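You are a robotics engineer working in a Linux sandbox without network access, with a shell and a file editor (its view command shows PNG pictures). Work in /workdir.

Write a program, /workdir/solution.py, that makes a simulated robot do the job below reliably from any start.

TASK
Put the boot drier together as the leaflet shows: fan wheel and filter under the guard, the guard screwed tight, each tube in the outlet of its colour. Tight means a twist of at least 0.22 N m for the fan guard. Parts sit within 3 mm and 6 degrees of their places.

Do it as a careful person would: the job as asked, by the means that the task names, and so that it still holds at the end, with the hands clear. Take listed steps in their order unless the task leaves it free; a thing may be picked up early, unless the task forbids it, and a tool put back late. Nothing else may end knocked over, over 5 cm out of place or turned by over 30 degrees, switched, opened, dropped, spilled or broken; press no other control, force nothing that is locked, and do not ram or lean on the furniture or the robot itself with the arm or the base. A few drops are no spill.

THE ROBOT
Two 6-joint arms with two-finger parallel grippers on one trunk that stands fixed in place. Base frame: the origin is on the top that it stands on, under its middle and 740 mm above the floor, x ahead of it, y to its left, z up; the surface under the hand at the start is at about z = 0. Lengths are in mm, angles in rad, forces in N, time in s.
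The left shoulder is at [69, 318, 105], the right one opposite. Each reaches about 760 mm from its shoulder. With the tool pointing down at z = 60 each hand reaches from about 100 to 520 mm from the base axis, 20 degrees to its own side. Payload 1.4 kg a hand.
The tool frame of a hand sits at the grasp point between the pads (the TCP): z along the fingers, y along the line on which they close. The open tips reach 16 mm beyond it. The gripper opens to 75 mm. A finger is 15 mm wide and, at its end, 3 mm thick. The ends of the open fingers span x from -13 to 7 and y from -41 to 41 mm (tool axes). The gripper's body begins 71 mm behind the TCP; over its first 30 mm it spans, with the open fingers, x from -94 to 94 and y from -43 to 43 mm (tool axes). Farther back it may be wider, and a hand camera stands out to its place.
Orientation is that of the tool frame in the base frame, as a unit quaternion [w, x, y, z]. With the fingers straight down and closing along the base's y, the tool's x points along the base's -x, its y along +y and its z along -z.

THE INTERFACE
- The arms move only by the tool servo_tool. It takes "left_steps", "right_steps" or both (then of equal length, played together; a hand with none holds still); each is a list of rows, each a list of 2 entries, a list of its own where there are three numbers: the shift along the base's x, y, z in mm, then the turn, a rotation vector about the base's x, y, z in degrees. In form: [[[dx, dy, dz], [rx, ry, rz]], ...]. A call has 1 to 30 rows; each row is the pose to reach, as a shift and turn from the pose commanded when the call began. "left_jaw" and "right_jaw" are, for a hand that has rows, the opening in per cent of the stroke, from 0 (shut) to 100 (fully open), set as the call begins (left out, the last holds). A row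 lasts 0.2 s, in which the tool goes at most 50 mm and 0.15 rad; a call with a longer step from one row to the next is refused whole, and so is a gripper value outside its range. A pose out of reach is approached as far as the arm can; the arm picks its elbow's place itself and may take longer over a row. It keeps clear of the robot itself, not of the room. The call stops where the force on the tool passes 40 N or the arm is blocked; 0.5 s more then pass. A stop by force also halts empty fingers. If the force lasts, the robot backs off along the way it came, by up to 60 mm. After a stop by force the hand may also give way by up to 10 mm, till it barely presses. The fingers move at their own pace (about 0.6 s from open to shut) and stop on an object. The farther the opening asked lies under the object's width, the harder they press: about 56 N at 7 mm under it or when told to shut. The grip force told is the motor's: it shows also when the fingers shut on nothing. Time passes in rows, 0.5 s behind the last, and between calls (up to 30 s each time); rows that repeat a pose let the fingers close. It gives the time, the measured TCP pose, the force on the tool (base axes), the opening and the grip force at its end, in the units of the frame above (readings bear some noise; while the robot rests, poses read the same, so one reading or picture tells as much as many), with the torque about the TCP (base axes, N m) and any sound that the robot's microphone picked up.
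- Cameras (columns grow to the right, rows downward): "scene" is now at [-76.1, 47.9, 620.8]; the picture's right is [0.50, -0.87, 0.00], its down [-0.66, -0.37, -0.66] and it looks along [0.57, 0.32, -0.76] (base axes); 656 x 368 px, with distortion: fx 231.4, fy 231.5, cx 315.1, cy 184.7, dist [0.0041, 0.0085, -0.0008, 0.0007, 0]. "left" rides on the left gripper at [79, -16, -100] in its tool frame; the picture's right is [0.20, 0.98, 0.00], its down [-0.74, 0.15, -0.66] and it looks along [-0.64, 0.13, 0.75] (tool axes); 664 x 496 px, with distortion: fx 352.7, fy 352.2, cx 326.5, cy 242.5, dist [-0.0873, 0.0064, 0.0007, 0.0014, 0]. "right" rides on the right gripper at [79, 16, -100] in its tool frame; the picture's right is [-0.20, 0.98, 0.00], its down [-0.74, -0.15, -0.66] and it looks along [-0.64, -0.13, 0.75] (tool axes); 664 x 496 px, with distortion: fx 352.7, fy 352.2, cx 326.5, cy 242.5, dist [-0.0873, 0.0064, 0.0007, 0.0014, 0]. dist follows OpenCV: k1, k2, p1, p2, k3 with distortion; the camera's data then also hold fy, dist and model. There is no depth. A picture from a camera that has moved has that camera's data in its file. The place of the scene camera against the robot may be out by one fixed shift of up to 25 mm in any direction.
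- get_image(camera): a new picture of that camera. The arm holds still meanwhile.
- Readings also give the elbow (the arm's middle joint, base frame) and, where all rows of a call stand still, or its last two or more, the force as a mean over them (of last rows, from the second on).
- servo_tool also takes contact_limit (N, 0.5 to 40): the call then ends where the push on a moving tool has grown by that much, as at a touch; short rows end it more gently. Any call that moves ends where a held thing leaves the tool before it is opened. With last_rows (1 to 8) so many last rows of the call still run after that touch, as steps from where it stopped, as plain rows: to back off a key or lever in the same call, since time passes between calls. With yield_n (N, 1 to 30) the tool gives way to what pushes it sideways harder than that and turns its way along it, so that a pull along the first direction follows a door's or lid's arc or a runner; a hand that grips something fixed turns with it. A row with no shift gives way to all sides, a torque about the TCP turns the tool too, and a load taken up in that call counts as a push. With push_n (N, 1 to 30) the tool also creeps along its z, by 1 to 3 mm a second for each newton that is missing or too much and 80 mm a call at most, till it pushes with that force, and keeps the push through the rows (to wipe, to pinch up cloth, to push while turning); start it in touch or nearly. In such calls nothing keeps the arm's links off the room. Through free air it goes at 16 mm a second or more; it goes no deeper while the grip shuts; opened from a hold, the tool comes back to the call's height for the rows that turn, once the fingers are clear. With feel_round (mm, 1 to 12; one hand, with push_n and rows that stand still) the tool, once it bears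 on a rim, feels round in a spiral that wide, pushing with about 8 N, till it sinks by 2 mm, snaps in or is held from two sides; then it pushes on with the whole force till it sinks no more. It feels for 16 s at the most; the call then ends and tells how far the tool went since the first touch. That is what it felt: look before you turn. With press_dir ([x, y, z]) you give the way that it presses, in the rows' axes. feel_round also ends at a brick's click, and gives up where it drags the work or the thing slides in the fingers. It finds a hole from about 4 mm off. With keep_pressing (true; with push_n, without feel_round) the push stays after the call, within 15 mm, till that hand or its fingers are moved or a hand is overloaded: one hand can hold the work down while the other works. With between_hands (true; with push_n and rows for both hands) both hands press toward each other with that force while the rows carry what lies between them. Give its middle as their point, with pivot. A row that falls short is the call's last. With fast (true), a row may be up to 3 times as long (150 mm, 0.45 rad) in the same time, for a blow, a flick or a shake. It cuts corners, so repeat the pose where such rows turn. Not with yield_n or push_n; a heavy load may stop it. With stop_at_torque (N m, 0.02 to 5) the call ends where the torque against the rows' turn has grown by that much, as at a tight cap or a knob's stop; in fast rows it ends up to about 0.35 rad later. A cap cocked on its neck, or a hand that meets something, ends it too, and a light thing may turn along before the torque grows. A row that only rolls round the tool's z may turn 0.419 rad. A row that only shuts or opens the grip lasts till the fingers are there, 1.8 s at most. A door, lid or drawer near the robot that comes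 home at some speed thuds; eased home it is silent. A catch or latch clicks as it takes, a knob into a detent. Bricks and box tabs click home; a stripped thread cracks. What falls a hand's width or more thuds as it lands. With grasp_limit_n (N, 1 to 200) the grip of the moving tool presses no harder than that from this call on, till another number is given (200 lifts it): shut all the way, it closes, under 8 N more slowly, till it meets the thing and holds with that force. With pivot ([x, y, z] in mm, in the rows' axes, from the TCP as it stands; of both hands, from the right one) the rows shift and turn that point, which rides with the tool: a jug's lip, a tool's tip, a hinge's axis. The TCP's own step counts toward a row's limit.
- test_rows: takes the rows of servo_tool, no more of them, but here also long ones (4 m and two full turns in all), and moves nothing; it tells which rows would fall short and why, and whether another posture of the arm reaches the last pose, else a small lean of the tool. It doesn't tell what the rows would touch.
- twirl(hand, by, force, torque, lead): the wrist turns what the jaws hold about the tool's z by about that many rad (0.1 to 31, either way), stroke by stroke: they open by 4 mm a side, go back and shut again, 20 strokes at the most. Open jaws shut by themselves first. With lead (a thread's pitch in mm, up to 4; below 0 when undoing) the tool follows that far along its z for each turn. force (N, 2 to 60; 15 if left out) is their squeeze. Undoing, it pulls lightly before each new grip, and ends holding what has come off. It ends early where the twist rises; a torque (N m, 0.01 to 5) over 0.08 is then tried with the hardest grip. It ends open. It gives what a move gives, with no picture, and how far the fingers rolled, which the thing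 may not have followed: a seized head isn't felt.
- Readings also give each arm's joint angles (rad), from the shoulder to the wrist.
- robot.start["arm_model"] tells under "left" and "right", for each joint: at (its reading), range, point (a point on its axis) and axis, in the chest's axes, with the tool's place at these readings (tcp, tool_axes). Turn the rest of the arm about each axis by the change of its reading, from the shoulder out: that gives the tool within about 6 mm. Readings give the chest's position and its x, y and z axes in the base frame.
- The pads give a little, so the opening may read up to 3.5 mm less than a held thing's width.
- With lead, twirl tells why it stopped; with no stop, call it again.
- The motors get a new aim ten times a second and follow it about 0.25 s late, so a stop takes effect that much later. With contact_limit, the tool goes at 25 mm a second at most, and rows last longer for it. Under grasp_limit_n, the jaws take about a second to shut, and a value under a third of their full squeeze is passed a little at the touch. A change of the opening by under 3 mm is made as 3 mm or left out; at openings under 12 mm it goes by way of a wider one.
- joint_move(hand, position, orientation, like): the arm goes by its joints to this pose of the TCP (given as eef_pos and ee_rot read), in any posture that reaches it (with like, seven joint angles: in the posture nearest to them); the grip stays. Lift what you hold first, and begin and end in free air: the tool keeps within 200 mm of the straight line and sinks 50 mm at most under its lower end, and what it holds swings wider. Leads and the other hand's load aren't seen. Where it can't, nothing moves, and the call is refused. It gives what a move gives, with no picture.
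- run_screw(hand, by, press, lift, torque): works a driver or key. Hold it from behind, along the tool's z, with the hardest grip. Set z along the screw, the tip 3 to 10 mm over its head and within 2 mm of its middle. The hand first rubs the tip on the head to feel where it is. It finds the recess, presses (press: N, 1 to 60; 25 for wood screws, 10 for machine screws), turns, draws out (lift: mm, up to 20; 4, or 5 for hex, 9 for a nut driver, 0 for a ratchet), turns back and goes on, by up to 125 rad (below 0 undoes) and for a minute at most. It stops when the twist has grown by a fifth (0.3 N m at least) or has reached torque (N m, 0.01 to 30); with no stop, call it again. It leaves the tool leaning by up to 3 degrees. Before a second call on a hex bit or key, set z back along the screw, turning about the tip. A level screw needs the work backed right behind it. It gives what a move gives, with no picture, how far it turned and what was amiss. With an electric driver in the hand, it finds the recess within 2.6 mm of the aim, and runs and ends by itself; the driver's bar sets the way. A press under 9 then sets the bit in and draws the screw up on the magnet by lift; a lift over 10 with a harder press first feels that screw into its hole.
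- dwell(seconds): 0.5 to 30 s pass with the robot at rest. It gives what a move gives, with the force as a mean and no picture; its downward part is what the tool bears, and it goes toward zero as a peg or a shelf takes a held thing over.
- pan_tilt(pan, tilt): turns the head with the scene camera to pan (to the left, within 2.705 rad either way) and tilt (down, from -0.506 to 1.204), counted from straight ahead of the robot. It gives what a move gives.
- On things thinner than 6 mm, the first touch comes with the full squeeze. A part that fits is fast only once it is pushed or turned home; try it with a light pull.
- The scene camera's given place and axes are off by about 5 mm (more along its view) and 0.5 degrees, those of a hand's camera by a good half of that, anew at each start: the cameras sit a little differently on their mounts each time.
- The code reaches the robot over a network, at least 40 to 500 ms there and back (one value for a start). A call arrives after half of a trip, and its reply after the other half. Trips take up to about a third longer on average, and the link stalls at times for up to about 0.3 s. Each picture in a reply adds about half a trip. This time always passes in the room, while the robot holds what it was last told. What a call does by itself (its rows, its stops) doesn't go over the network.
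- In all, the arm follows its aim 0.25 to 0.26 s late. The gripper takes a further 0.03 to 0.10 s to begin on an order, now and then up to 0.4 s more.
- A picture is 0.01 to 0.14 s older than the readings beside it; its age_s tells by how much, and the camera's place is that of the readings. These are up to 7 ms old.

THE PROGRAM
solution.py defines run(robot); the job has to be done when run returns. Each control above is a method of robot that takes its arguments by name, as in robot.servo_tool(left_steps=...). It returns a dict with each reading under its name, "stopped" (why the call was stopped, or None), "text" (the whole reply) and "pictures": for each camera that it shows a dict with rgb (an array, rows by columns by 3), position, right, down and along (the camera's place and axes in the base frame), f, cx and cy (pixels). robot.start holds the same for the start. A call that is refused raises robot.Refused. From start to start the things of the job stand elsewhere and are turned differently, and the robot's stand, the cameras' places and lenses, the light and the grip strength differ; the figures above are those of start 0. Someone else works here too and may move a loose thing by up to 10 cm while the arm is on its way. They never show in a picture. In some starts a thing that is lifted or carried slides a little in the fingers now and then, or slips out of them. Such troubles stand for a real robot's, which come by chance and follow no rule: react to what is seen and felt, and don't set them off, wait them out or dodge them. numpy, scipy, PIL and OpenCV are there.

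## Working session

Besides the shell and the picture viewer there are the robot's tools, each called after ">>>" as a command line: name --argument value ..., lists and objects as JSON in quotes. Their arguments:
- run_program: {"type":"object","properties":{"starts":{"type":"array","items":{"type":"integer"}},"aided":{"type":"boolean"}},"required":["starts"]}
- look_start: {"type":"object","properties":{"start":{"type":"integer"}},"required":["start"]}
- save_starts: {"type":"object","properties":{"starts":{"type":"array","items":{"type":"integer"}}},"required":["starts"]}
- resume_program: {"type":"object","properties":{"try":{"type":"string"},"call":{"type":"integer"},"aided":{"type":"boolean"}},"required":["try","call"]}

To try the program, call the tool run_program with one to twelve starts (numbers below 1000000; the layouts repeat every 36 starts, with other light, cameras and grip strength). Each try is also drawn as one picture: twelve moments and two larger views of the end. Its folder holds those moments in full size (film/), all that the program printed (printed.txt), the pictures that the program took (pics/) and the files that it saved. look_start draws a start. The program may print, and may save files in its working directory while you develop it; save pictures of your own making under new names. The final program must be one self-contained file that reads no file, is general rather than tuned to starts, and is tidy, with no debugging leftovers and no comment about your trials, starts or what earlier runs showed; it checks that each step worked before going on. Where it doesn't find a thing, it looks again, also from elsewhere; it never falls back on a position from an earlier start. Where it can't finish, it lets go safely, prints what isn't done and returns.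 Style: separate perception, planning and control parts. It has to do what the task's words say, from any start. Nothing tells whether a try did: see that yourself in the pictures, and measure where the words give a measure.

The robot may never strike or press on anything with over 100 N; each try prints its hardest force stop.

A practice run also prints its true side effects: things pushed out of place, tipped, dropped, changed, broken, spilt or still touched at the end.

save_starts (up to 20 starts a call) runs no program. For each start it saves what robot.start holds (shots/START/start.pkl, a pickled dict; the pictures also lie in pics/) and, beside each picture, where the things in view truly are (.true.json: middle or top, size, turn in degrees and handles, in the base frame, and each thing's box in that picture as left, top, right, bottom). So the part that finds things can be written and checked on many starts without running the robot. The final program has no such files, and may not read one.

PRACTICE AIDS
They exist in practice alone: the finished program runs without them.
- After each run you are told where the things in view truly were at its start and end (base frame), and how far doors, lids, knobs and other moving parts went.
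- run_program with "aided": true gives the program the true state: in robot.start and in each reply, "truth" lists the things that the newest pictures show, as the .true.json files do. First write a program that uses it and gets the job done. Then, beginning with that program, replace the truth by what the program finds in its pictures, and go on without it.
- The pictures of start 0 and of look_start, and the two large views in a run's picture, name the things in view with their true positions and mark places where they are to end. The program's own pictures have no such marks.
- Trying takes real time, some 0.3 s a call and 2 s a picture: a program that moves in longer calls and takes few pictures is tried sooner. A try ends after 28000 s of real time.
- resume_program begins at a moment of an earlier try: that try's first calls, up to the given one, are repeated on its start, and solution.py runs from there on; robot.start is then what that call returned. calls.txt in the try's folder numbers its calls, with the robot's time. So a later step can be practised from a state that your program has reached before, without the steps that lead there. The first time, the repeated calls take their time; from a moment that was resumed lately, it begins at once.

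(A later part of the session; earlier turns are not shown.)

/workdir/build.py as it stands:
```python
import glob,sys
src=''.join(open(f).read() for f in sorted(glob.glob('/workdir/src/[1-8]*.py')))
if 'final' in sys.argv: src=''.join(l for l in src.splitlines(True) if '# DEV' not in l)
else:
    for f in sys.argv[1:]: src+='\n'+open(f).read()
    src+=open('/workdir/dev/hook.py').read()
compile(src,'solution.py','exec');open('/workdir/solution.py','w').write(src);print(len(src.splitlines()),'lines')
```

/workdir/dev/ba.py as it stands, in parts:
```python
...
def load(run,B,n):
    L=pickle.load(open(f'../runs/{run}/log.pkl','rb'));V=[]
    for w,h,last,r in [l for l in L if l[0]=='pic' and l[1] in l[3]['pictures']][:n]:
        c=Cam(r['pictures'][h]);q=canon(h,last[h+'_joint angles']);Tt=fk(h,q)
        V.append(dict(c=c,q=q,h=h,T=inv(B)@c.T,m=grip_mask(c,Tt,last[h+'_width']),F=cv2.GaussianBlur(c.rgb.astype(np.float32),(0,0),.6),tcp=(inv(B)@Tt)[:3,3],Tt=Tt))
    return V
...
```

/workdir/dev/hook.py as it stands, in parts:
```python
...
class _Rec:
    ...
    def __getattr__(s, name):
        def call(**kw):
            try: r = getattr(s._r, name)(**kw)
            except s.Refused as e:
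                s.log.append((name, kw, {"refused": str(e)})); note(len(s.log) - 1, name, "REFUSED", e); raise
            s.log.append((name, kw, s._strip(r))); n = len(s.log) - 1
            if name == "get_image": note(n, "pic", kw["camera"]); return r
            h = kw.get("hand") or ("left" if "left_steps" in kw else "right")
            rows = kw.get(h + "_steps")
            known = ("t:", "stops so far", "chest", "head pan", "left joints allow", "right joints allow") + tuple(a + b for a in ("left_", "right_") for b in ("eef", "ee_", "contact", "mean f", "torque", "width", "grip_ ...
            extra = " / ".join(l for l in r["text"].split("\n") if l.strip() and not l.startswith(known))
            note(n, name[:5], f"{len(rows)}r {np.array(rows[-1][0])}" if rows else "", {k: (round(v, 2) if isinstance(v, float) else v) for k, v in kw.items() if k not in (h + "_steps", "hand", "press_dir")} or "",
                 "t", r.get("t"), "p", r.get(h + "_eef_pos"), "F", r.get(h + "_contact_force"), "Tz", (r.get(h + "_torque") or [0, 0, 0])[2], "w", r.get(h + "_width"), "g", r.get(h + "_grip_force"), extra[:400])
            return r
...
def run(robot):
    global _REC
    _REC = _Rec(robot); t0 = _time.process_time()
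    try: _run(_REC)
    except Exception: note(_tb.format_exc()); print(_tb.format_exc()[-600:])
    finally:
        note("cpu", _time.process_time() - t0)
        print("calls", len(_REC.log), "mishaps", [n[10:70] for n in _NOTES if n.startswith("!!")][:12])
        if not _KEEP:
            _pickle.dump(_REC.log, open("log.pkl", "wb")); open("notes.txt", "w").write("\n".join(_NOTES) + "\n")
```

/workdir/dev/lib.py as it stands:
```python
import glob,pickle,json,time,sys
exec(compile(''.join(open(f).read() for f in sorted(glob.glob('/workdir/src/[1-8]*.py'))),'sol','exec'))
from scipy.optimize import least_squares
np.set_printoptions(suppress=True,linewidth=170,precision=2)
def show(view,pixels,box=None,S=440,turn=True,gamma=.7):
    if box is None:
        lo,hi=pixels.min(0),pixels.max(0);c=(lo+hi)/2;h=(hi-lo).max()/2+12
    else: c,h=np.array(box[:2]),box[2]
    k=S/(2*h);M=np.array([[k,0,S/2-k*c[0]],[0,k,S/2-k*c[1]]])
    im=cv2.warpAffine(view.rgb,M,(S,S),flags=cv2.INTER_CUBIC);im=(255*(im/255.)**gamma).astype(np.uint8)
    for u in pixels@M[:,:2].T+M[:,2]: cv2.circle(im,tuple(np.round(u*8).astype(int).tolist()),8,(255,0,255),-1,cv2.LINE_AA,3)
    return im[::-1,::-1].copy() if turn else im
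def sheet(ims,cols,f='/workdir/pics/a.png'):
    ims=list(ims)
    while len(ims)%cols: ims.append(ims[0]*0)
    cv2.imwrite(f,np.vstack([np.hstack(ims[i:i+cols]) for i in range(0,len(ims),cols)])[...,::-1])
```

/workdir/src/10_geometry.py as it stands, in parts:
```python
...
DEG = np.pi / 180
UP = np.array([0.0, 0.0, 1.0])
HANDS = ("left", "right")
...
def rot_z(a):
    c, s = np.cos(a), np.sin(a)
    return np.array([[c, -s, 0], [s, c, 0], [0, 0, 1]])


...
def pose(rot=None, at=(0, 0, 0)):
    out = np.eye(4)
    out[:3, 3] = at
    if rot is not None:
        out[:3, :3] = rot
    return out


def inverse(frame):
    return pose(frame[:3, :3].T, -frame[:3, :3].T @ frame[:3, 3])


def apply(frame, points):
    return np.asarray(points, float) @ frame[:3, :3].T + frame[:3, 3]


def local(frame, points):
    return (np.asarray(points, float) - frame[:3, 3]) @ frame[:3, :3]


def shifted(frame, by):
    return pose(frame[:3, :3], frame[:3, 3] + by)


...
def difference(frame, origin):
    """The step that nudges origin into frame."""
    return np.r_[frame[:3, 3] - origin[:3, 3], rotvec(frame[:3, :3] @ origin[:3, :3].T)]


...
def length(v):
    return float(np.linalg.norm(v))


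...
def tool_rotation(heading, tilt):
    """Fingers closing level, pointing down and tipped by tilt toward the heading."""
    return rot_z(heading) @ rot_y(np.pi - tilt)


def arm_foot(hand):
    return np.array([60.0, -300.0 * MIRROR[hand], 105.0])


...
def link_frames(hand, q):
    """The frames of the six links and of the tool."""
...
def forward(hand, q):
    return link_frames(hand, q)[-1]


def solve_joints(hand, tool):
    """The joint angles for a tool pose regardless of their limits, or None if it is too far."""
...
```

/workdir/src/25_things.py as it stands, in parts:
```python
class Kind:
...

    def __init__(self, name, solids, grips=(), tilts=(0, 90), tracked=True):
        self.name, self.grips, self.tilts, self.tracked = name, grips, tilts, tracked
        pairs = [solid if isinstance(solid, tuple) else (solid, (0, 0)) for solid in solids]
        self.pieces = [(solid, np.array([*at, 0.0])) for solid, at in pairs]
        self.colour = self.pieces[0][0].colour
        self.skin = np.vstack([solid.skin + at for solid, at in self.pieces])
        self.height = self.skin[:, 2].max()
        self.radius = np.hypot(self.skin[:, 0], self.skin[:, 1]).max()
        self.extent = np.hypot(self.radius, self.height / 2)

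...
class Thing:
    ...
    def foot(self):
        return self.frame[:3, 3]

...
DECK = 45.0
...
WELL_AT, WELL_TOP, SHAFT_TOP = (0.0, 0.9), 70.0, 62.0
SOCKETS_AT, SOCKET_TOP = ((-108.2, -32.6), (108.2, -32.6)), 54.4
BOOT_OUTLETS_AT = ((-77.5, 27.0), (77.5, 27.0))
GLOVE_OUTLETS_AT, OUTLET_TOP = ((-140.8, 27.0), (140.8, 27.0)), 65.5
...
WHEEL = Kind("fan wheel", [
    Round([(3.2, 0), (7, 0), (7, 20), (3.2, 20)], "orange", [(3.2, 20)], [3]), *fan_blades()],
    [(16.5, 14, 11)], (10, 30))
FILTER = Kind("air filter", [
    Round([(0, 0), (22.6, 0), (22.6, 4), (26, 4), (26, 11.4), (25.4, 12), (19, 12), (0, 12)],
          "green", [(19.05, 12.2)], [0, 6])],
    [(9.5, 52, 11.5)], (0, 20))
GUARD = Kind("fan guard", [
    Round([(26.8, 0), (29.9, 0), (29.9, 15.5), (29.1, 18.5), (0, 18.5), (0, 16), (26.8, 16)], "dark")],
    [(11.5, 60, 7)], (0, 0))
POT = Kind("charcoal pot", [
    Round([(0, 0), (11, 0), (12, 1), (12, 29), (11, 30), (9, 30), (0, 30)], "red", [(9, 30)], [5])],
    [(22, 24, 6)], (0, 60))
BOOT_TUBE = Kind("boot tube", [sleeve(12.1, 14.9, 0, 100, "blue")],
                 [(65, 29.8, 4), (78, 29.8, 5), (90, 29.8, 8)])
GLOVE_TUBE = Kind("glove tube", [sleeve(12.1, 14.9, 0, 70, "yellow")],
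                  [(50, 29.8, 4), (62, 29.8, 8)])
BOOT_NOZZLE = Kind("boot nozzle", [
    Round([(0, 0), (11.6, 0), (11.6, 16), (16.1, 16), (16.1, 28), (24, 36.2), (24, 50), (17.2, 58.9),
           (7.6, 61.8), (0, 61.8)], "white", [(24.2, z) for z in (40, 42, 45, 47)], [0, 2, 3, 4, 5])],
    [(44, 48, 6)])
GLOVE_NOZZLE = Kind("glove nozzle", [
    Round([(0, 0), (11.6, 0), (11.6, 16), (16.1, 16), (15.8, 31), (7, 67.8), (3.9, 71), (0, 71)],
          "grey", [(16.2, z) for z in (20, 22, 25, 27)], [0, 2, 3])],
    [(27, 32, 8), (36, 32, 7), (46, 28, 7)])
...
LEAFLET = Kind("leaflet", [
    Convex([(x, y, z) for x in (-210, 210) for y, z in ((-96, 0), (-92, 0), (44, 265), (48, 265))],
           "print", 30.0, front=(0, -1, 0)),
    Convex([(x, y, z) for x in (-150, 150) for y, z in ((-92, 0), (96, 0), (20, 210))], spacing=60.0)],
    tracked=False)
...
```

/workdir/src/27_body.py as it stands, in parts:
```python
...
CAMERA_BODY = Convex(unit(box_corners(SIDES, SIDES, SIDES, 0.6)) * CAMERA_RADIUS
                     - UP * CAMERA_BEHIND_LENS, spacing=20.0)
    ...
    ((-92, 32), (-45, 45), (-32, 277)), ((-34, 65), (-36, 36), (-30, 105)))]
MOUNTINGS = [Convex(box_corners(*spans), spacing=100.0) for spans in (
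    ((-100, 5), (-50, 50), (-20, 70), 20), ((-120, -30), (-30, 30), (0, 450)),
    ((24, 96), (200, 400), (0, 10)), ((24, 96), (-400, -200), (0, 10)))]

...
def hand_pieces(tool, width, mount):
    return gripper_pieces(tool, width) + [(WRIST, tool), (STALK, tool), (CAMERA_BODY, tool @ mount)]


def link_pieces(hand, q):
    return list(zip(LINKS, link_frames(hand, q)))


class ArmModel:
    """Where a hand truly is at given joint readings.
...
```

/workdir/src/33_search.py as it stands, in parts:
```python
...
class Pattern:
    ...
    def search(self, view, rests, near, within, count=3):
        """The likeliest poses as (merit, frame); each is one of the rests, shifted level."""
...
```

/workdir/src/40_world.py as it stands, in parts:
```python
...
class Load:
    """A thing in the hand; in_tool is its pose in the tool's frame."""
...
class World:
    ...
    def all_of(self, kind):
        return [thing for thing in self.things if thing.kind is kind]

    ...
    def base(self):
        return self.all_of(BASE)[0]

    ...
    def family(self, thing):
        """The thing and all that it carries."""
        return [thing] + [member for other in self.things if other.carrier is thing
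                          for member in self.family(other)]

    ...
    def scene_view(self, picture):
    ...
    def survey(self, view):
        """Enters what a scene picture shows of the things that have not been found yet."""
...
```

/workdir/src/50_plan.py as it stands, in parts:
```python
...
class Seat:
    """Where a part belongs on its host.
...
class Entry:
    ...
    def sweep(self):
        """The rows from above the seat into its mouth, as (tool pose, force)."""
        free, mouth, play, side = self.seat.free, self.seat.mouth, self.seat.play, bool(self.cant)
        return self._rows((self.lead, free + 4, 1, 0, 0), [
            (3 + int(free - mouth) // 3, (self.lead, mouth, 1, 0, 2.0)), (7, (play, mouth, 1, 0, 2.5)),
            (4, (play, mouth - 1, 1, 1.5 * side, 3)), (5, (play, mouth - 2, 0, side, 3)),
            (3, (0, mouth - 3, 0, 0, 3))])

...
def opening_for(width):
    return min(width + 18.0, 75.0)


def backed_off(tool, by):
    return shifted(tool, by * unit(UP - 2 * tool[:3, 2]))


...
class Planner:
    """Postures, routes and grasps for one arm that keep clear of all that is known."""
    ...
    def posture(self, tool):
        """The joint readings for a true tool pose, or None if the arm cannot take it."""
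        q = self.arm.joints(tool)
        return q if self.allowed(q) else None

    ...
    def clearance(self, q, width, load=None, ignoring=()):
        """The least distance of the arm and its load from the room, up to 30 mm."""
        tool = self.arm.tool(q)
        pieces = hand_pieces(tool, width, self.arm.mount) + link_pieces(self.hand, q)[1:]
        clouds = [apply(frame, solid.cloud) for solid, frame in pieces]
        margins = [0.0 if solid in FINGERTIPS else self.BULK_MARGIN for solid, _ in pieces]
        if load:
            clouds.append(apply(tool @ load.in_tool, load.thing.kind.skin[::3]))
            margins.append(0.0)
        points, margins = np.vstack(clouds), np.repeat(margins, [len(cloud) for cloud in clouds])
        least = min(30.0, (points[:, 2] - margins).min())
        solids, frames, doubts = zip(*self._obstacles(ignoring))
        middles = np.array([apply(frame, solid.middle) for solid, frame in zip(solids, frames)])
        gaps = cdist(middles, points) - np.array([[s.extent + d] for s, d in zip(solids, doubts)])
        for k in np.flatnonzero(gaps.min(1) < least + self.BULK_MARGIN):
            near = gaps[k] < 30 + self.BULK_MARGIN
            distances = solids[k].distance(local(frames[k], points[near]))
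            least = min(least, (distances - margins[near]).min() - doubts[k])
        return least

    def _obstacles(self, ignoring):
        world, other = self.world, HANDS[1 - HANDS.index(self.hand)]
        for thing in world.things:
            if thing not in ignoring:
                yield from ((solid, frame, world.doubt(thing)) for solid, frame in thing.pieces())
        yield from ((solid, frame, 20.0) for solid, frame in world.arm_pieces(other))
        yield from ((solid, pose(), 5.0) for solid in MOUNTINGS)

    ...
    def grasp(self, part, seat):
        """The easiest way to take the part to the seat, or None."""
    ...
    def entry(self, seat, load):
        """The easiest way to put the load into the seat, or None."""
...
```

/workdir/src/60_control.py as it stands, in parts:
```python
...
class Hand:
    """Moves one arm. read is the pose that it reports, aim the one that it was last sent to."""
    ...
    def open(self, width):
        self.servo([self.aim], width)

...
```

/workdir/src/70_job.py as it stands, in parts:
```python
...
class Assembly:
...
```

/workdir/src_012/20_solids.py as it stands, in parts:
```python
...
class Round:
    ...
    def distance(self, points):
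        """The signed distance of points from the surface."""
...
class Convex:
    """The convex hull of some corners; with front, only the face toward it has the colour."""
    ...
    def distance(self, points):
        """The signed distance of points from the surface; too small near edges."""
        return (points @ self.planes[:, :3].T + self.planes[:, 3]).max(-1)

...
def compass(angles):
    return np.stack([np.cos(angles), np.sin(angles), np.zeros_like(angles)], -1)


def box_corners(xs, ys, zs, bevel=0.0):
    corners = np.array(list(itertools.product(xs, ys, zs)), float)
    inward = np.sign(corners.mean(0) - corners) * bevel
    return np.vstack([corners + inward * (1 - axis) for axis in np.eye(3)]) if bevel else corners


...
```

```bash
cd /workdir; grep -E "^(==|  [a-z]|!!|cpu)" runs/016_start0/notes.txt | cut -c1-170
```

```text
== fan wheel cost 0.50 tilt 20.00 h 26.84
!! MISHAP the fan wheel is not where it was
== fan wheel cost 0.51 tilt 20.00 h 26.84
  entry 0.00 [-0.9 -0.   0.3] [ 0.5 -0.1 27.6]
  swept [ 0.1  0.1 14.4] 14.80
  pressed [-1.6  1.  -0.8]
  placed True [-1.   0.7 -1.9] 0.41
== air filter cost 1.38 tilt 5.00 h 20.96
  entry 3.00 [-1. -0.  0.] [ 2.5 -3.7  7.5]
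  swept [-0.2  0.4  1. ] 1.80
  pressed [-0.4  0.4  1.4]
  placed True [-0.1  0.3  0.7] 0.14
== fan guard cost 1.53 tilt 0.00 h 18.50
  entry -3.00 [-1.  -0.   0.1] [ 1.7 -3.3 16. ]
  swept [ 2.1 -2.  11.3] 8.50
  stirred [ 1.2 -2.1 11.1]
!! MISHAP the fan guard stays on the rim
  entry -3.00 [-1.   0.   0.1] [ 3.3 -3.9 14.3]
  swept [ 2.5 -2.5 11.2] 8.50
  stirred [ 2.  -2.4 11.6]
!! MISHAP the fan guard stays on the rim
  entry -3.00 [-1.  -0.   0.1] [ 2.8 -3.3 13.7]
  swept [ 2.1 -1.7 11.4] 8.50
  stirred [ 2.  -1.5 11. ]
!! MISHAP the fan guard stays on the rim
  entry -3.00 [-1.   0.   0.1] [ 3.  -3.3 13.8]
  swept [ 1.9 -2.1 11.6] 8.50
  stirred [ 1.4 -2.  11.2]
!! MISHAP the fan guard stays on the rim
  entry -3.00 [-1.   0.   0.1] [ 2.9 -3.8 15.2]
  swept [ 1.7 -1.6 11.5] 8.50
  stirred [ 0.4 -2.  11.5]
!! MISHAP the fan guard stays on the rim
!! MISHAP gave up
cpu 13.74
```

```bash
cd /workdir; grep "^153 " runs/012_start0/notes.txt | cut -c100-500; sed -n '/^== fan wheel/,/^  entry/p' runs/016_start0/notes.txt | cut -c1-170; python dev/replay.py 016 15 19 22 24 zoom
```

```text
g 0.00 left hand out of reach, approached as far as the arm can: row 1 (row 1: the arm would meet the robot's body; short by 8.0 mm and 0.017 rad)
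== fan wheel cost 0.50 tilt 20.00 h 26.84
14 servo 8r [-89.9  74.  -44.7] {'left_jaw': 42.67} t 28.40 p [372.0, 386.2, 66.1] F [5.1, 1.3, 1.6] Tz -0.03 w 32.40 g 0.10 
15 pic left
    cam [ 0.7  0.5 -1.8] [-0.2 -0.2 -0.1] blba:1.5 botu:1.6 fawh:0.0 aifi:1.8 chpo:1.7
!! MISHAP the fan wheel is not where it was
16 servo 1r [ 0.5 -0.2 -1.1]  t 30.10 p [372.0, 386.2, 65.6] F [-1.8, -0.7, -0.3] Tz 0.02 w 32.40 g 0.00 
17 servo 1r [0. 0. 0.] {'left_jaw': 56.53} t 31.20 p [371.7, 386.8, 65.8] F [-0.5, -0.2, 0.2] Tz -0.01 w 42.50 g 0.10 
18 servo 5r [-0.4  0.4 24.8]  t 33.00 p [371.7, 386.6, 89.0] F [-2.0, -1.1, -2.1] Tz 0.05 w 42.50 g 0.10 
19 servo 4r [-33.4 -20.7   6.2] {'left_jaw': 100.0} t 34.60 p [340.2, 367.0, 96.8] F [3.0, 1.7, 1.5] Tz -0.01 w 74.50 g 0.00 
20 pic left
    cam [-0.4  0.2 -0. ] [ 0.1 -0.1  0.2] blba:1.4 gltu:1.5[-0.3 -1.9  0. ] fawh:0.0 aifi:1.8 chpo:1.7
21 servo 4r [-10.  -10.7  37. ] {'left_jaw': 100.0} t 36.80 p [328.1, 356.4, 133.9] F [-0.9, 0.1, -1.0] Tz -0.06 w 74.50 g 0.10 
22 pic left
23 servo 6r [ 96.3  28.9 -59.5]  t 39.30 p [424.6, 383.6, 76.4] F [-4.3, -1.5, -1.2] Tz -0.01 w 74.50 g 0.20 
24 pic left
    guess 0.84 [445.3 403.2   0. ] [0. 0. 1.] [0.89, 0.89]
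    guess 0.83 [437.7 399.8  20. ] [ 0.  0. -1.] [0.59, 0.73]
    guess 0.83 [437.7 399.8  20. ] [ 0.  0. -1.] [0.59, 0.73]
    guess 0.74 [444.3 401.9   0. ] [0. 0. 1.] [0.88, 0.94]
    guess 0.69 [438.  400.7  20. ] [ 0.  0. -1.] [0.64, 0.69]
    guess 0.63 [436.4 394.   20.3] [ 0.4 -0.4 -0.8] [0.35, 0.83]
== fan wheel cost 0.51 tilt 20.00 h 26.84
25 servo 4r [19.2 16.2 -6. ] {'left_jaw': 42.67} t 42.20 p [444.2, 400.9, 70.6] F [5.6, -0.2, 0.8] Tz 0.07 w 31.70 g 0.00 
26 pic left
    cam [-0.4  1.5 -0.4] [-0.  -0.2 -0.2] blba:1.3 gltu:1.7[-1.5 -0.3  0.1] gltu:1.5 fawh:1.6
27 servo 1r [  3.4  -0.4 -12.4]  t 43.90 p [448.3, 400.3, 59.0] F [-4.5, 0.2, -1.0] Tz -0.06 w 31.70 g 0.00 
28 servo 2r [  6.3   1.1 -27.4] {'contact_limit': 20} t 45.80 p [454.4, 403.3, 31.7] F [0.4, -0.1, 2.5] Tz 0.04 w 31.70 g 0.00 
29 pic left
    cam [-0.1  1.1 -0.6] [ 0.1 -0.2  0.3] blba:1.1 gltu:1.6 fawh:1.6
30 servo 1r [ 0.2 -1.7  0. ]  t 47.30 p [454.4, 400.8, 31.5] F [0.9, 0.7, -0.5] Tz -0.08 w 31.70 g 0.10 
31 servo 1r [-0.3 -0.8 -1.2]  t 48.20 p [454.1, 400.5, 30.3] F [0.2, 0.7, 0.2] Tz 0.04 w 31.70 g 0.10 
32 servo 1r [0. 0. 0.] {'grasp_limit_n': 40, 'left_jaw': 0.0} t 50.30 p [453.7, 399.9, 28.1] F [0.8, 1.3, 0.4] Tz 0.01 w 12.20 g 32.80 
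33 servo 3r [ 0.1  0.9 14.7]  t 51.70 p [452.6, 399.7, 37.3] F [0.0, 0.1, -0.9] Tz -0.01 w 12.20 g 33.70 
34 pic left
    slack 1 [0.87, 1.0]
    slack 4 [0.89, 1.0]
    slack 10 [0.9, 0.99]
    held True [0.8 0.1 1.1] [-15.1  -0.2 -42. ]
    cam [ 0.2 -0.  -0.6] [ 0. -0.  0.] blba:1.1 gltu:1.6 gltu:1.4
35 servo 17r [ -24.1 -170.7   66.4]  t 56.70 p [429.4, 230.4, 107.0] F [5.1, -0.7, 1.5] Tz 0.00 w 12.20 g 33.20 
36 pic left
    slack 1 [0.91, 0.96]
    held True [-0.1  0.   0. ] [-0.1 -0.4 -0.2]
    cam [ 0.9 -0.5  1.8] [ 0.2  0.4 -0.1] blba:1.1 botu:1.8
37 servo 1r [ 0.1  1.  -5.7]  t 58.30 p [430.2, 231.3, 101.4] F [0.8, -0.3, 1.3] Tz 0.04 w 12.20 g 33.30 
38 servo 1r [-0.4 -0.7  1.2]  t 59.20 p [429.5, 229.5, 101.8] F [0.6, 0.8, -0.1] Tz 0.00 w 12.20 g 32.30 
39 servo 1r [0.1 0.6 0.9]  t 60.20 p [429.2, 230.0, 101.6] F [-0.2, -0.5, -0.7] Tz -0.02 w 12.20 g 33.20 
40 servo 1r [0.4 0.2 1. ]  t 61.10 p [429.3, 230.0, 101.6] F [-0.3, -0.8, -0.8] Tz -0.01 w 12.20 g 32.50 
  entry 0.00 [-0.9 -0.   0.3] [ 0.5 -0.1 27.6]
calls 25 mishaps ['the fan wheel is not where it was']
```

View /workdir/pics/a.png

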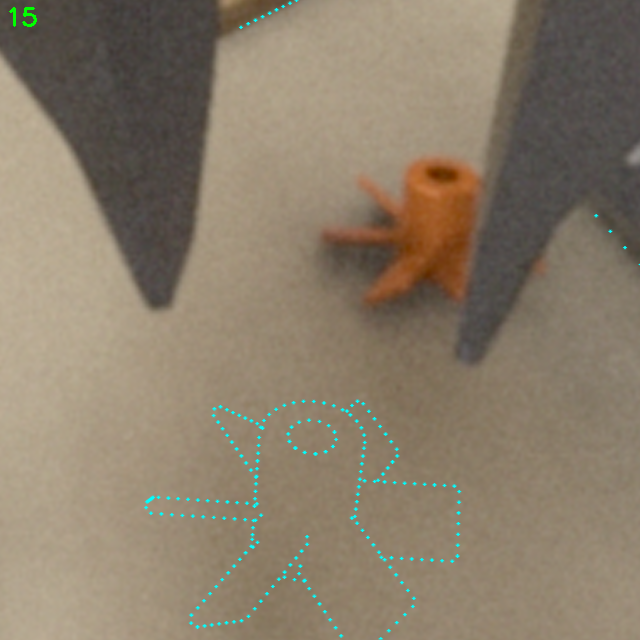

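```bash
cd /workdir; cat > dev/x2.py <<'E'
def run(robot):
    out=[]
    for name,b in(('left',20),('left',-70),('right',30)):
        h=Hand(robot,ArmModel(name,pose()))
        for z,tilt,spin in itertools.product((25,60),(-15,0,15,30),(-90,-45,0,45,90)):
            if (b!=20 and (z>25 or abs(spin)==45)): continue
            R=rot_z(spin*DEG)@tool_rotation(b*DEG,tilt*DEG)
            Ts=[pose(R,arm_foot(name)*[1,1,0]+compass(np.array(b*DEG))*r+UP*z) for r in range(290,80,-7)]
            steps=[difference(T,h.aim) for T in Ts]
            try: r=robot.test_rows(**{name+'_steps':[[s[:3].tolist(),(s[3:]/DEG).tolist()] for s in steps]})
            except robot.Refused as e: print(e);continue
            out.append((name,b,z,tilt,spin,Ts,{k:v for k,v in r.items() if k!='pictures'}))
    _pickle.dump(out,open('probe.pkl','wb'));print(out[12][1:5],out[12][-1])
E
python build.py dev/x2.py; sed -i 's/            h = kw.get("hand")/            if name == "test_rows": return r\n            h = kw.get("hand")/' dev/hook.py;  python build.py dev/x2.py
```

```text
1986 lines
1987 lines
```

>>> resume_program --try "016_start0" --call 2

```text
start 0: the program ran to its end; ended at 24 s after 64 calls; force stops 0; side effects: none; picture: runs/017_start0/film.png
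truly, at the start (base frame, mm): fan wheel middle [381.0, 386.0, 10.0], turned -122.0 degrees; air filter middle [333.0, 331.0, 6.0], turned -120.0 degrees; charcoal pot middle [343.0, 433.0, 15.0], turned -97.0 degrees; charcoal pot middle [234.0, 355.0, 15.0], turned -172.0 degrees; glove tube middle [547.0, 583.0, 45.0], turned -95.0 degrees; glove nozzle middle [265.0, 28.0, 42.0], turned -115.0 degrees; boot tube middle [626.0, 576.0, 60.0], turned -95.0 degrees; boot nozzle middle [337.0, -6.0, 37.0], turned -115.0 degrees; boot tube middle [620.0, 506.0, 60.0], turned -95.0 degrees; boot nozzle middle [307.0, -69.0, 37.0], turned -115.0 degrees; glove tube middle [541.0, 513.0, 45.0], turned -95.0 degrees; glove nozzle middle [235.0, -35.0, 42.0], turned -115.0 degrees; fan guard middle [257.0, 274.0, 10.0], turned -127.0 degrees; nozzle holder middle [286.0, -21.0, 11.0], turned -115.0 degrees; tube board middle [583.0, 544.0, 11.0], turned -95.0 degrees
truly, at the end (base frame, mm): fan wheel middle [381.0, 386.0, 10.0], turned -122.0 degrees; air filter middle [333.0, 331.0, 6.0], turned -120.0 degrees; charcoal pot middle [343.0, 433.0, 15.0], turned -97.0 degrees; charcoal pot middle [234.0, 355.0, 15.0], turned -172.0 degrees; glove tube middle [547.0, 583.0, 45.0], turned -95.0 degrees; glove nozzle middle [265.0, 28.0, 42.0], turned -115.0 degrees; boot tube middle [626.0, 576.0, 60.0], turned -95.0 degrees; boot nozzle middle [337.0, -6.0, 37.0], turned -115.0 degrees; boot tube middle [620.0, 506.0, 60.0], turned -95.0 degrees; boot nozzle middle [307.0, -69.0, 37.0], turned -115.0 degrees; glove tube middle [541.0, 513.0, 45.0], turned -95.0 degrees; glove nozzle middle [235.0, -35.0, 42.0], turned -115.0 degrees; fan guard middle [257.0, 274.0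, 10.0], turned -127.0 degrees; blower base middle [431.0, 233.0, 35.0], turned -135.0 degrees; nozzle holder middle [286.0, -21.0, 11.0], turned -115.0 degrees; tube board middle [583.0, 544.0, 11.0], turned -95.0 degrees
(20, 25, 15, 0) {'stopped': None, 'text': "left hand would fall short: row 15, 16, 17, 18, 19, 20, 21, 22, 23, 24, 25, 26, 27, 28, 29, 30 (row 15: the arm would meet the robot's body; short by 4.0 mm and 0.0 rad; no clear posture reaches the last pose from here)", 'left hand would fall short': "row 15, 16, 17, 18, 19, 20, 21, 22, 23, 24, 25, 26, 27, 28, 29, 30 (row 15: the arm would meet the robot's body; short by 4.0 mm and 0.0 rad; no clear posture reaches the last pose from here)"}
calls 65 mishaps []
```

```bash
cd /workdir/dev; cat > self.py <<'E'
from lib import *
import re
O=pickle.load(open('../runs/017_start0/probe.pkl','rb'))
st=pickle.load(open('../shots/0/start.pkl','rb'))
class R: start=st
A=Assembly(R)
for name,b,z,tilt,spin,Ts,r in O:
    m=re.search(r"\(row (\d+): ([^;]*); short by ([\d.]+)",r['text'])
    if not m: print(name,b,z,tilt,spin,'ok');continue
    k=int(m[1])-1;T=shifted(Ts[k],compass(np.array(b*DEG))*float(m[3]));q=solve_joints(name,T)
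    if 'body' not in m[2] and 'itself' not in m[2]: print(name,b,z,tilt,spin,290-7*k,m[2][:18]);continue
    mount=A.world.arms[name].mount;F=link_frames(name,q)
    own=link_pieces(name,q)[:2]+[(MOUNTINGS[2 if name=='left' else 3],pose())]
    d=[[s.distance(local(f,apply(hf,hs.cloud))).min() for s,f in own] for hs,hf in hand_pieces(T,75,mount)];d=np.array(d)
    print(name,b,z,tilt,spin,290-7*k+float(m[3]),'cam',local(F[0],apply(T@mount,-25*UP)).round(),'wrist',local(F[0],F[4][:3,3]).round(),d.min(0).round(),d.argmin(0))
mn=[]
for s in range(36):
    for t in [t for f in glob.glob(f'../shots/{s}/pics/*.true.json') for t in json.load(open(f))['things']]:
        if 'centre' in t: mn.append((round(min(length(t['centre'][:2]-arm_foot(h)[:2]) for h in HANDS)),s,t['name']))
print(sorted(set(mn))[:14])
E
python self.py
```

```text
left 20 25 -15 -90 125.0 cam [ 52. 109.  59.] wrist [151.   0.  69.] [ 6.  3. 37.] [3 3 1]
left 20 25 -15 -45 124.0 cam [55. 48. 59.] wrist [194.   0.  69.] [12. -6. 55.] [7 7 1]
left 20 25 -15 0 133.0 cam [ 72. -20.  59.] wrist [219.   0.  69.] [18. -4. 66.] [7 7 2]
left 20 25 -15 45 96.0 cam [ 42. -77.  59.] wrist [168.  -0.  69.] [ 9. -5. 13.] [2 6 2]
left 20 25 -15 90 130.0 cam [  92. -133.   59.] wrist [156.  -0.  69.] [11.  7. 25.] [4 4 4]
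left 20 25 0 -90 131.0 cam [ 75. 125.  39.] wrist [138.   0.  86.] [11.  8. 40.] [3 3 3]
left 20 25 0 -45 122.0 cam [30. 60. 39.] wrist [156.  -0.  86.] [ 2. -4. 52.] [7 7 3]
left 20 25 0 0 164.0 cam [ 69. -20.  39.] wrist [208.   0.  86.] [ 2. -1. 92.] [7 7 4]
left 20 25 0 45 103.0 cam [ 31. -90.  39.] wrist [138.  -0.  86.] [ 2. -2. 19.] [6 6 2]
left 20 25 0 90 134.0 cam [ 117. -138.   39.] wrist [141.  -0.  86.] [15. 11. 31.] [4 4 2]
left 20 25 15 -90 134.0 cam [114. 122.  10.] wrist [134.  -0.  92.] [10.  5. 41.] [3 3 3]
left 20 25 15 -45 128.0 cam [28. 72. 10.] wrist [128.  -0.  92.] [ 6.  6. 49.] [6 7 3]
left 20 25 15 0 196.0 cam [ 74. -20.  10.] wrist [195.   0.  92.] [-1. -1. 86.] [7 7 7]
left 20 25 15 45 121.0 cam [  49. -100.   10.] wrist [121.   0.  92.] [ 1.  3. 31.] [6 0 2]
left 20 25 15 90 135.0 cam [ 156. -122.   10.] wrist [135.  -0.  92.] [11.  6. 36.] [4 4 2]
left 20 25 30 -90 133.0 cam [152.  98. -24.] wrist [140.   0.  86.] [ 2.  0. 38.] [3 3 3]
left 20 25 30 -45 127.0 cam [ 39.  77. -24.] wrist [100.  -0.  86.] [-6. -9. 44.] [0 0 3]
left 20 25 30 0 207.0 cam [ 66. -20. -24.] wrist [162.   0.  86.] [-10.  -5.  50.] [7 7 7]
left 20 25 30 45 130.0 cam [ 77. -95. -24.] wrist [103.  -0.  86.] [-3. -7. 35.] [0 0 4]
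left 20 25 30 90 132.0 cam [190. -85. -24.] wrist [139.  -0.  86.] [ 1. -1. 37.] [4 4 2]
left 20 60 -15 -90 125.0 cam [ 52. 109.  94.] wrist [151.   0. 104.] [ 6.  4. 40.] [3 3 1]
left 20 60 -15 -45 103.0 cam [33. 43. 94.] wrist [174.   0. 104.] [ 16. -12.  37.] [1 7 1]
left 20 60 -15 0 112.0 cam [ 51. -20.  94.] wrist [198.   0. 104.] [ 39. -11.  46.] [7 7 2]
left 20 60 -15 45 93.0 cam [ 39. -77.  94.] wrist [165.  -0. 104.] [ 6.  4. 34.] [2 6 2]
left 20 60 -15 90 129.0 cam [  91. -133.   94.] wrist [155.   0. 104.] [10.  8. 41.] [4 4 2]
left 20 60 0 -90 129.0 cam [ 73. 125.  74.] wrist [136.  -0. 121.] [10.  8. 44.] [3 3 1]
left 20 60 0 -45 111.0 cam [18. 58. 74.] wrist [145.   0. 121.] [16. -4. 45.] [3 7 1]
left 20 60 0 0 147.0 cam [ 52. -20.  74.] wrist [191.   0. 121.] [21. -5. 80.] [7 7 4]
left 20 60 0 45 104.0 cam [ 32. -90.  74.] wrist [139.   0. 121.] [10.  7. 35.] [4 4 2]
left 20 60 0 90 131.0 cam [ 113. -138.   74.] wrist [138.  -0. 121.] [12. 10. 43.] [4 4 2]
left 20 60 15 -90 130.0 cam [110. 122.  45.] wrist [130.   0. 127.] [ 9.  9. 45.] [3 3 1]
left 20 60 15 -45 120.0 cam [20. 72. 45.] wrist [120.   0. 127.] [ 5.  6. 52.] [3 3 1]
left 20 60 15 0 181.0 cam [ 59. -20.  45.] wrist [180.   0. 127.] [-1. -2. 97.] [7 7 4]
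left 20 60 15 45 116.0 cam [  44. -100.   45.] wrist [116.   0. 127.] [ 1.  2. 36.] [4 4 2]
left 20 60 15 90 132.0 cam [ 153. -122.   45.] wrist [132.  -0. 127.] [10. 11. 44.] [4 4 2]
left 20 60 30 -90 128.0 cam [149.  98.  11.] wrist [136.   0. 121.] [ 1.  2. 44.] [3 3 1]
left 20 60 30 -45 134.0 cam [45. 76. 11.] wrist [107.   0. 121.] [ 1.  0. 60.] [3 3 1]
left 20 60 30 0 214.0 cam [ 73. -20.  11.] wrist [169.   0. 121.] [-3. -4. 85.] [7 7 7]
left 20 60 30 45 131.0 cam [ 78. -95.  11.] wrist [104.   0. 121.] [-2. -2. 47.] [4 4 2]
left 20 60 30 90 129.0 cam [187. -84.  11.] wrist [137.  -0. 121.] [ 2.  3. 43.] [4 4 2]
left -70 25 -15 -90 164.0 cam [100. 120.  59.] wrist [185.   0.  69.] [44. 39. 13.] [3 3 1]
left -70 25 -15 0 132.0 cam [ 71. -20.  59.] wrist [218.  -0.  69.] [17. -4. 28.] [7 7 1]
left -70 25 -15 90 157.0 cam [ 126. -138.   59.] wrist [179.  -0.  69.] [37. 31.  7.] [4 4 2]
left -70 25 0 -90 163.0 cam [113. 129.  39.] wrist [169.   0.  86.] [44. 36. 12.] [3 3 1]
left -70 25 0 0 163.0 cam [ 68. -20.  39.] wrist [207.  -0.  86.] [ 2. -2. 53.] [7 7 2]
left -70 25 0 90 160.0 cam [ 149. -139.   39.] wrist [166.  -0.  86.] [41. 34.  9.] [4 4 2]
left -70 25 15 -90 161.0 cam [141. 122.  10.] wrist [161.  -0.  92.] [35. 30. 10.] [3 3 1]
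left -70 25 15 0 195.0 cam [ 73. -20.  10.] wrist [194.  -0.  92.] [-2. -2. 63.] [7 7 4]
left -70 25 15 90 164.0 cam [ 184. -122.   10.] wrist [164.  -0.  92.] [38. 32. 12.] [4 4 2]
left -70 25 30 -90 159.0 cam [172.  98. -24.] wrist [165.   0.  86.] [25. 23.  9.] [3 3 1]
left -70 25 30 0 206.0 cam [ 65. -20. -24.] wrist [161.   0.  86.] [-11.  -5.  50.] [7 7 7]
left -70 25 30 90 283.0 cam [321. -92. -24.] wrist [287.   0.  86.] [142. 135.  91.] [4 4 4]
right 30 25 -15 -90 129.0 cam [ 90. 133.  60.] wrist [155.   0.  69.] [10.  6. 35.] [3 3 1]
right 30 25 -15 0 133.0 cam [72. 20. 60.] wrist [219.   0.  69.] [18. -4. 51.] [7 7 2]
right 30 25 -15 90 140.0 cam [  71. -115.   60.] wrist [164.  -0.  69.] [20. 16. 23.] [4 4 2]
right 30 25 0 -90 132.0 cam [114. 138.  39.] wrist [139.  -0.  86.] [13.  9. 35.] [3 3 1]
right 30 25 0 0 162.0 cam [67. 20. 39.] wrist [206.  -0.  86.] [ 1. -4. 71.] [7 7 4]
right 30 25 0 90 134.0 cam [  79. -126.   39.] wrist [141.   0.  86.] [15. 11. 25.] [4 4 2]
right 30 25 15 -90 134.0 cam [154. 122.  10.] wrist [134.   0.  92.] [10.  5. 35.] [3 3 1]
right 30 25 15 0 194.0 cam [71. 20. 10.] wrist [193.  -0.  92.] [-4. -4. 83.] [7 7 4]
right 30 25 15 90 133.0 cam [ 114. -122.   10.] wrist [133.   0.  92.] [ 9.  4. 28.] [4 4 2]
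right 30 25 30 -90 131.0 cam [189.  85. -24.] wrist [139.   0.  86.] [-0. -2. 30.] [3 3 1]
right 30 25 30 0 207.0 cam [ 65.  20. -24.] wrist [162.  -0.  86.] [-11.  -5.  50.] [7 7 7]
right 30 25 30 90 132.0 cam [152. -98. -24.] wrist [139.  -0.  86.] [ 1. -1. 30.] [4 4 2]
[(132, 18, 'glove nozzle'), (135, 10, 'charcoal pot'), (137, 24, 'glove nozzle'), (141, 26, 'charcoal pot'), (143, 16, 'glove nozzle'), (146, 1, 'charcoal pot'), (146, 8, 'charcoal pot'), (148, 20, 'charcoal pot'), (155, 2, 'charcoal pot'), (155, 27, 'charcoal pot'), (156, 15, 'charcoal pot'), (157, 24, 'glove nozzle'), (158, 22, 'glove nozzle'), (159, 19, 'charcoal pot')]
```

```bash
cd /workdir; cat > dev/ed.py <<'E'
def sub(f,a,b,n=1):
    f='/workdir/'+f
    s=open(f).read(); assert a in s,(f,a); open(f,'w').write(s.replace(a,b,n))
def between(f,a,b,new):
    f='/workdir/'+f
    s=open(f).read();i=s.index(a);j=s.index(b,i) if b else len(s);open(f,'w').write(s[:i]+new+s[j:])
E
cd dev; python - <<'E'
from ed import *
f='src/50_plan.py'
sub(f,'''        least = min(30.0, (points[:, 2] - margins).min())
''','''        least = min(30.0, (points[:, 2] - margins).min(), 4 * self._own_clearance(q, width))
''')
sub(f,'''    def _obstacles(self''','''    def _own_clearance(self, q, width):
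        """How far the hand is from where the robot would halt it in front of the arm's own foot."""
        pieces = hand_pieces(forward(self.hand, q), width, self.arm.told_mount)
        clouds = [apply(frame, solid.cloud) for solid, frame in pieces]
        margins = np.repeat([2.0 if solid is CAMERA_BODY else 12.0 for solid, _ in pieces],
                            [len(cloud) for cloud in clouds])
        return min((solid.distance(local(frame, np.vstack(clouds))) - margins).min()
                   for solid, frame in link_pieces(self.hand, q)[:2] + [(PLATES[self.hand], pose())])

    def _obstacles(self''')
sub('src/27_body.py','''MOUNTINGS = [Convex(box_corners(*spans), spacing=100.0) for spans in (
    ((-100, 5), (-50, 50), (-20, 70), 20), ((-120, -30), (-30, 30), (0, 450)),
    ((24, 96), (200, 400), (0, 10)), ((24, 96), (-400, -200), (0, 10)))]''','''PLATES = {hand: Convex(box_corners((-36, 36), (-100, 100), (-105, -95)) + arm_foot(hand), spacing=100.0)
          for hand in HANDS}
MOUNTINGS = [Convex(box_corners((-100, 5), (-50, 50), (-20, 70), 20), spacing=100.0),
             Convex(box_corners((-120, -30), (-30, 30), (0, 450)), spacing=100.0), *PLATES.values()]''')
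sub(f,'''(7, (play, mouth, 1, 0, 2.5)),
            (4, (play, mouth - 1, 1, 1.5 * side, 3)), (5, (play, mouth - 2, 0, side, 3)),''','''(7, (play, mouth, 1, side, 2.0)),
            (4, (play, mouth, 1, 3 * side, 2.0)), (5, (play, mouth - 2, 0, 2 * side, 2.5)),''')
f='src/25_things.py'
sub(f,'tilts=(0, 90), tracked','tilts=(-20, 90), tracked')
sub(f,'[(22, 24, 6)], (0, 60))','[(22, 24, 6)], (-20, 60))')
sub(f,'[(9.5, 52, 11.5)], (0, 20))','[(9.5, 52, 11.5)], (-10, 20))')
E
cat > plan_t.py <<'E'
from lib import *
class R: pass
def note(*a): pass
import lib;lib.note=note
for s in eval(sys.argv[1]):
    t0=time.time();r=R();r.start=pickle.load(open(f'../shots/{s}/start.pkl','rb'))
    A=Assembly(r);w=A.world;w.survey(w.scene_view(r.start['pictures']['scene']))
    tr=[t for f in glob.glob(f'../shots/{s}/pics/*.true.json') for t in json.load(open(f))['things']]
    g=[t for t in tr if t['name']=='air filter'][0];sh=np.r_[g['centre'][:2]-w.all_of(FILTER)[0].foot[:2],0]
    for t in w.things:
        t.frame=shifted(t.frame,sh)
        if t.kind is not LEAFLET: w.seen_closely.add(t)
    lf=[(w.all_of(LEAFLET)[0].foot[:2]-t['centre'][:2]).round() for t in tr if t['name']=='leaflet'][:1]
    h=min(HANDS,key=lambda h:length(w.base.foot-arm_foot(h)));P=Planner(w,h);base=w.base
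    seats=[Seat(WHEEL, base, WELL_AT, WELL_TOP,SHAFT_TOP, DECK,0),Seat(FILTER, base, WELL_AT, WELL_TOP,WELL_TOP, WELL_TOP - 4,3*DEG),Seat(GUARD, base, WELL_AT, WELL_TOP + 8,WELL_TOP + 8, WELL_TOP - 4,-3*DEG)]+[Seat(POT, base, at, SOCKET_TOP,SOCKET_TOP, DECK,8*DEG) for at in SOCKETS_AT]+[Seat(GLOVE_TUBE, base, at, OUTLET_TOP,OUTLET_TOP, DECK,8*DEG) for at in GLOVE_OUTLETS_AT]+[Seat(BOOT_TUBE, base, at, OUTLET_TOP,OUTLET_TOP, DECK,8*DEG) for at in BOOT_OUTLETS_AT]
    out=[]
    for seat in seats:
        ps=[p for p in w.all_of(seat.kind) if p not in w.family(base)]
        if not ps: out.append('?');continue
        gs=[g for g in (P.grasp(p,seat) for p in ps) if g]
        if not gs: out.append(seat.kind.name+' NONE');p=ps[0]
        else:
            g=min(gs,key=lambda g:g.cost);p=g.part;pre=P.posture(backed_off(g.tool,40))
            w.things.remove(p);e=P.entry(seat,Load(p,inverse(g.in_part),g.width));w.things.append(p)
            flag=('' if pre is not None and P.clearance(pre,opening_for(g.width))>0 else '!')+('E' if e is None else 'c' if e.cant!=seat.cant else '')
            if g.cost>2.2 or flag: out.append(f"{seat.kind.name[:7]}:{np.arctan2(g.in_part[2,0]*-1,-g.in_part[2,2])/DEG:.0f}/{g.cost:.1f}"+flag)
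        p.frame,p.carrier=seat.frame(seat.home),seat.host
        if seat.kind in(GLOVE_TUBE,BOOT_TUBE): seats.append(Seat(GLOVE_NOZZLE if seat.kind is GLOVE_TUBE else BOOT_NOZZLE,p,(0,0),seat.kind.height,seat.kind.height,seat.kind.height-16,8*DEG,3))
    print(s,h[0],f'{time.time()-t0:.0f}s',*lf,' '.join(out))
E
export OMP_NUM_THREADS=1; python plan_t.py "range(18)" > /tmp/a.txt & python plan_t.py "range(18,36)" > /tmp/b.txt; wait; cat /tmp/a.txt /tmp/b.txt
```

```text
0 l 13s 
1 l 14s [  2. -18.] 
2 l 15s 
3 l 12s [-0. -9.] 
4 r 9s ? ? ? ?
5 l 14s [ -5. -16.] 
6 r 6s [-2.  7.] ? ? ? ? ?
7 r 9s ? ? ? ?
8 l 4s [-16. -12.] ? ? ? ? ?
9 l 13s [-11. -15.] 
10 l 4s [  4. -16.] ? ? ? ? ?
11 l 13s [ -2. -15.] 
12 r 12s [4. 3.] 
13 l 13s [ -8. -12.] boot tu:80/2.3
14 l 12s [ -1. -10.] 
15 l 13s [  2. -10.] 
16 l 16s [-23. -19.] 
17 l 13s [-6. -4.] fan gua:0/2.2
18 l 4s [ -2. -10.] ? ? ? ? ? ?
19 l 14s [-4. -6.] 
20 l 5s [-14.  -5.] ? ? ? ? ?
21 r 5s [  75. -142.] ? ? ? ? ?
22 l 17s [-7. -5.] 
23 l 6s [-15. -12.] ? ? ? ?
24 l 8s [-12.  -8.] ? ? ? ?
25 r 7s [ 4. 17.] ? ? ? ? ?
26 l 15s 
27 r 11s [2. 4.] 
28 l 13s 
29 l 4s [ -4. -13.] ? ? ? ? ?
30 r 10s [ 7. 10.] 
31 l 13s 
32 r 11s [-6. 11.] 
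33 l 13s [-13. -14.] 
34 r 34s [-94.  90.] fan wheel NONE air filter NONE fan guard NONE charcoal pot NONE charcoal pot NONE glove tube NONE glove tube NONE boot tube NONE boot tube NONE glove nozzle NONE glove nozzle NONE boot nozzle NONE boot nozzle NONE
35 l 12s 
```

```bash
cd /workdir; sed -i 's/print(_tb.format_exc()\[-600:\])/print(_tb.format_exc()[-200:])/' dev/hook.py; python build.py
```

```text
1983 lines
```

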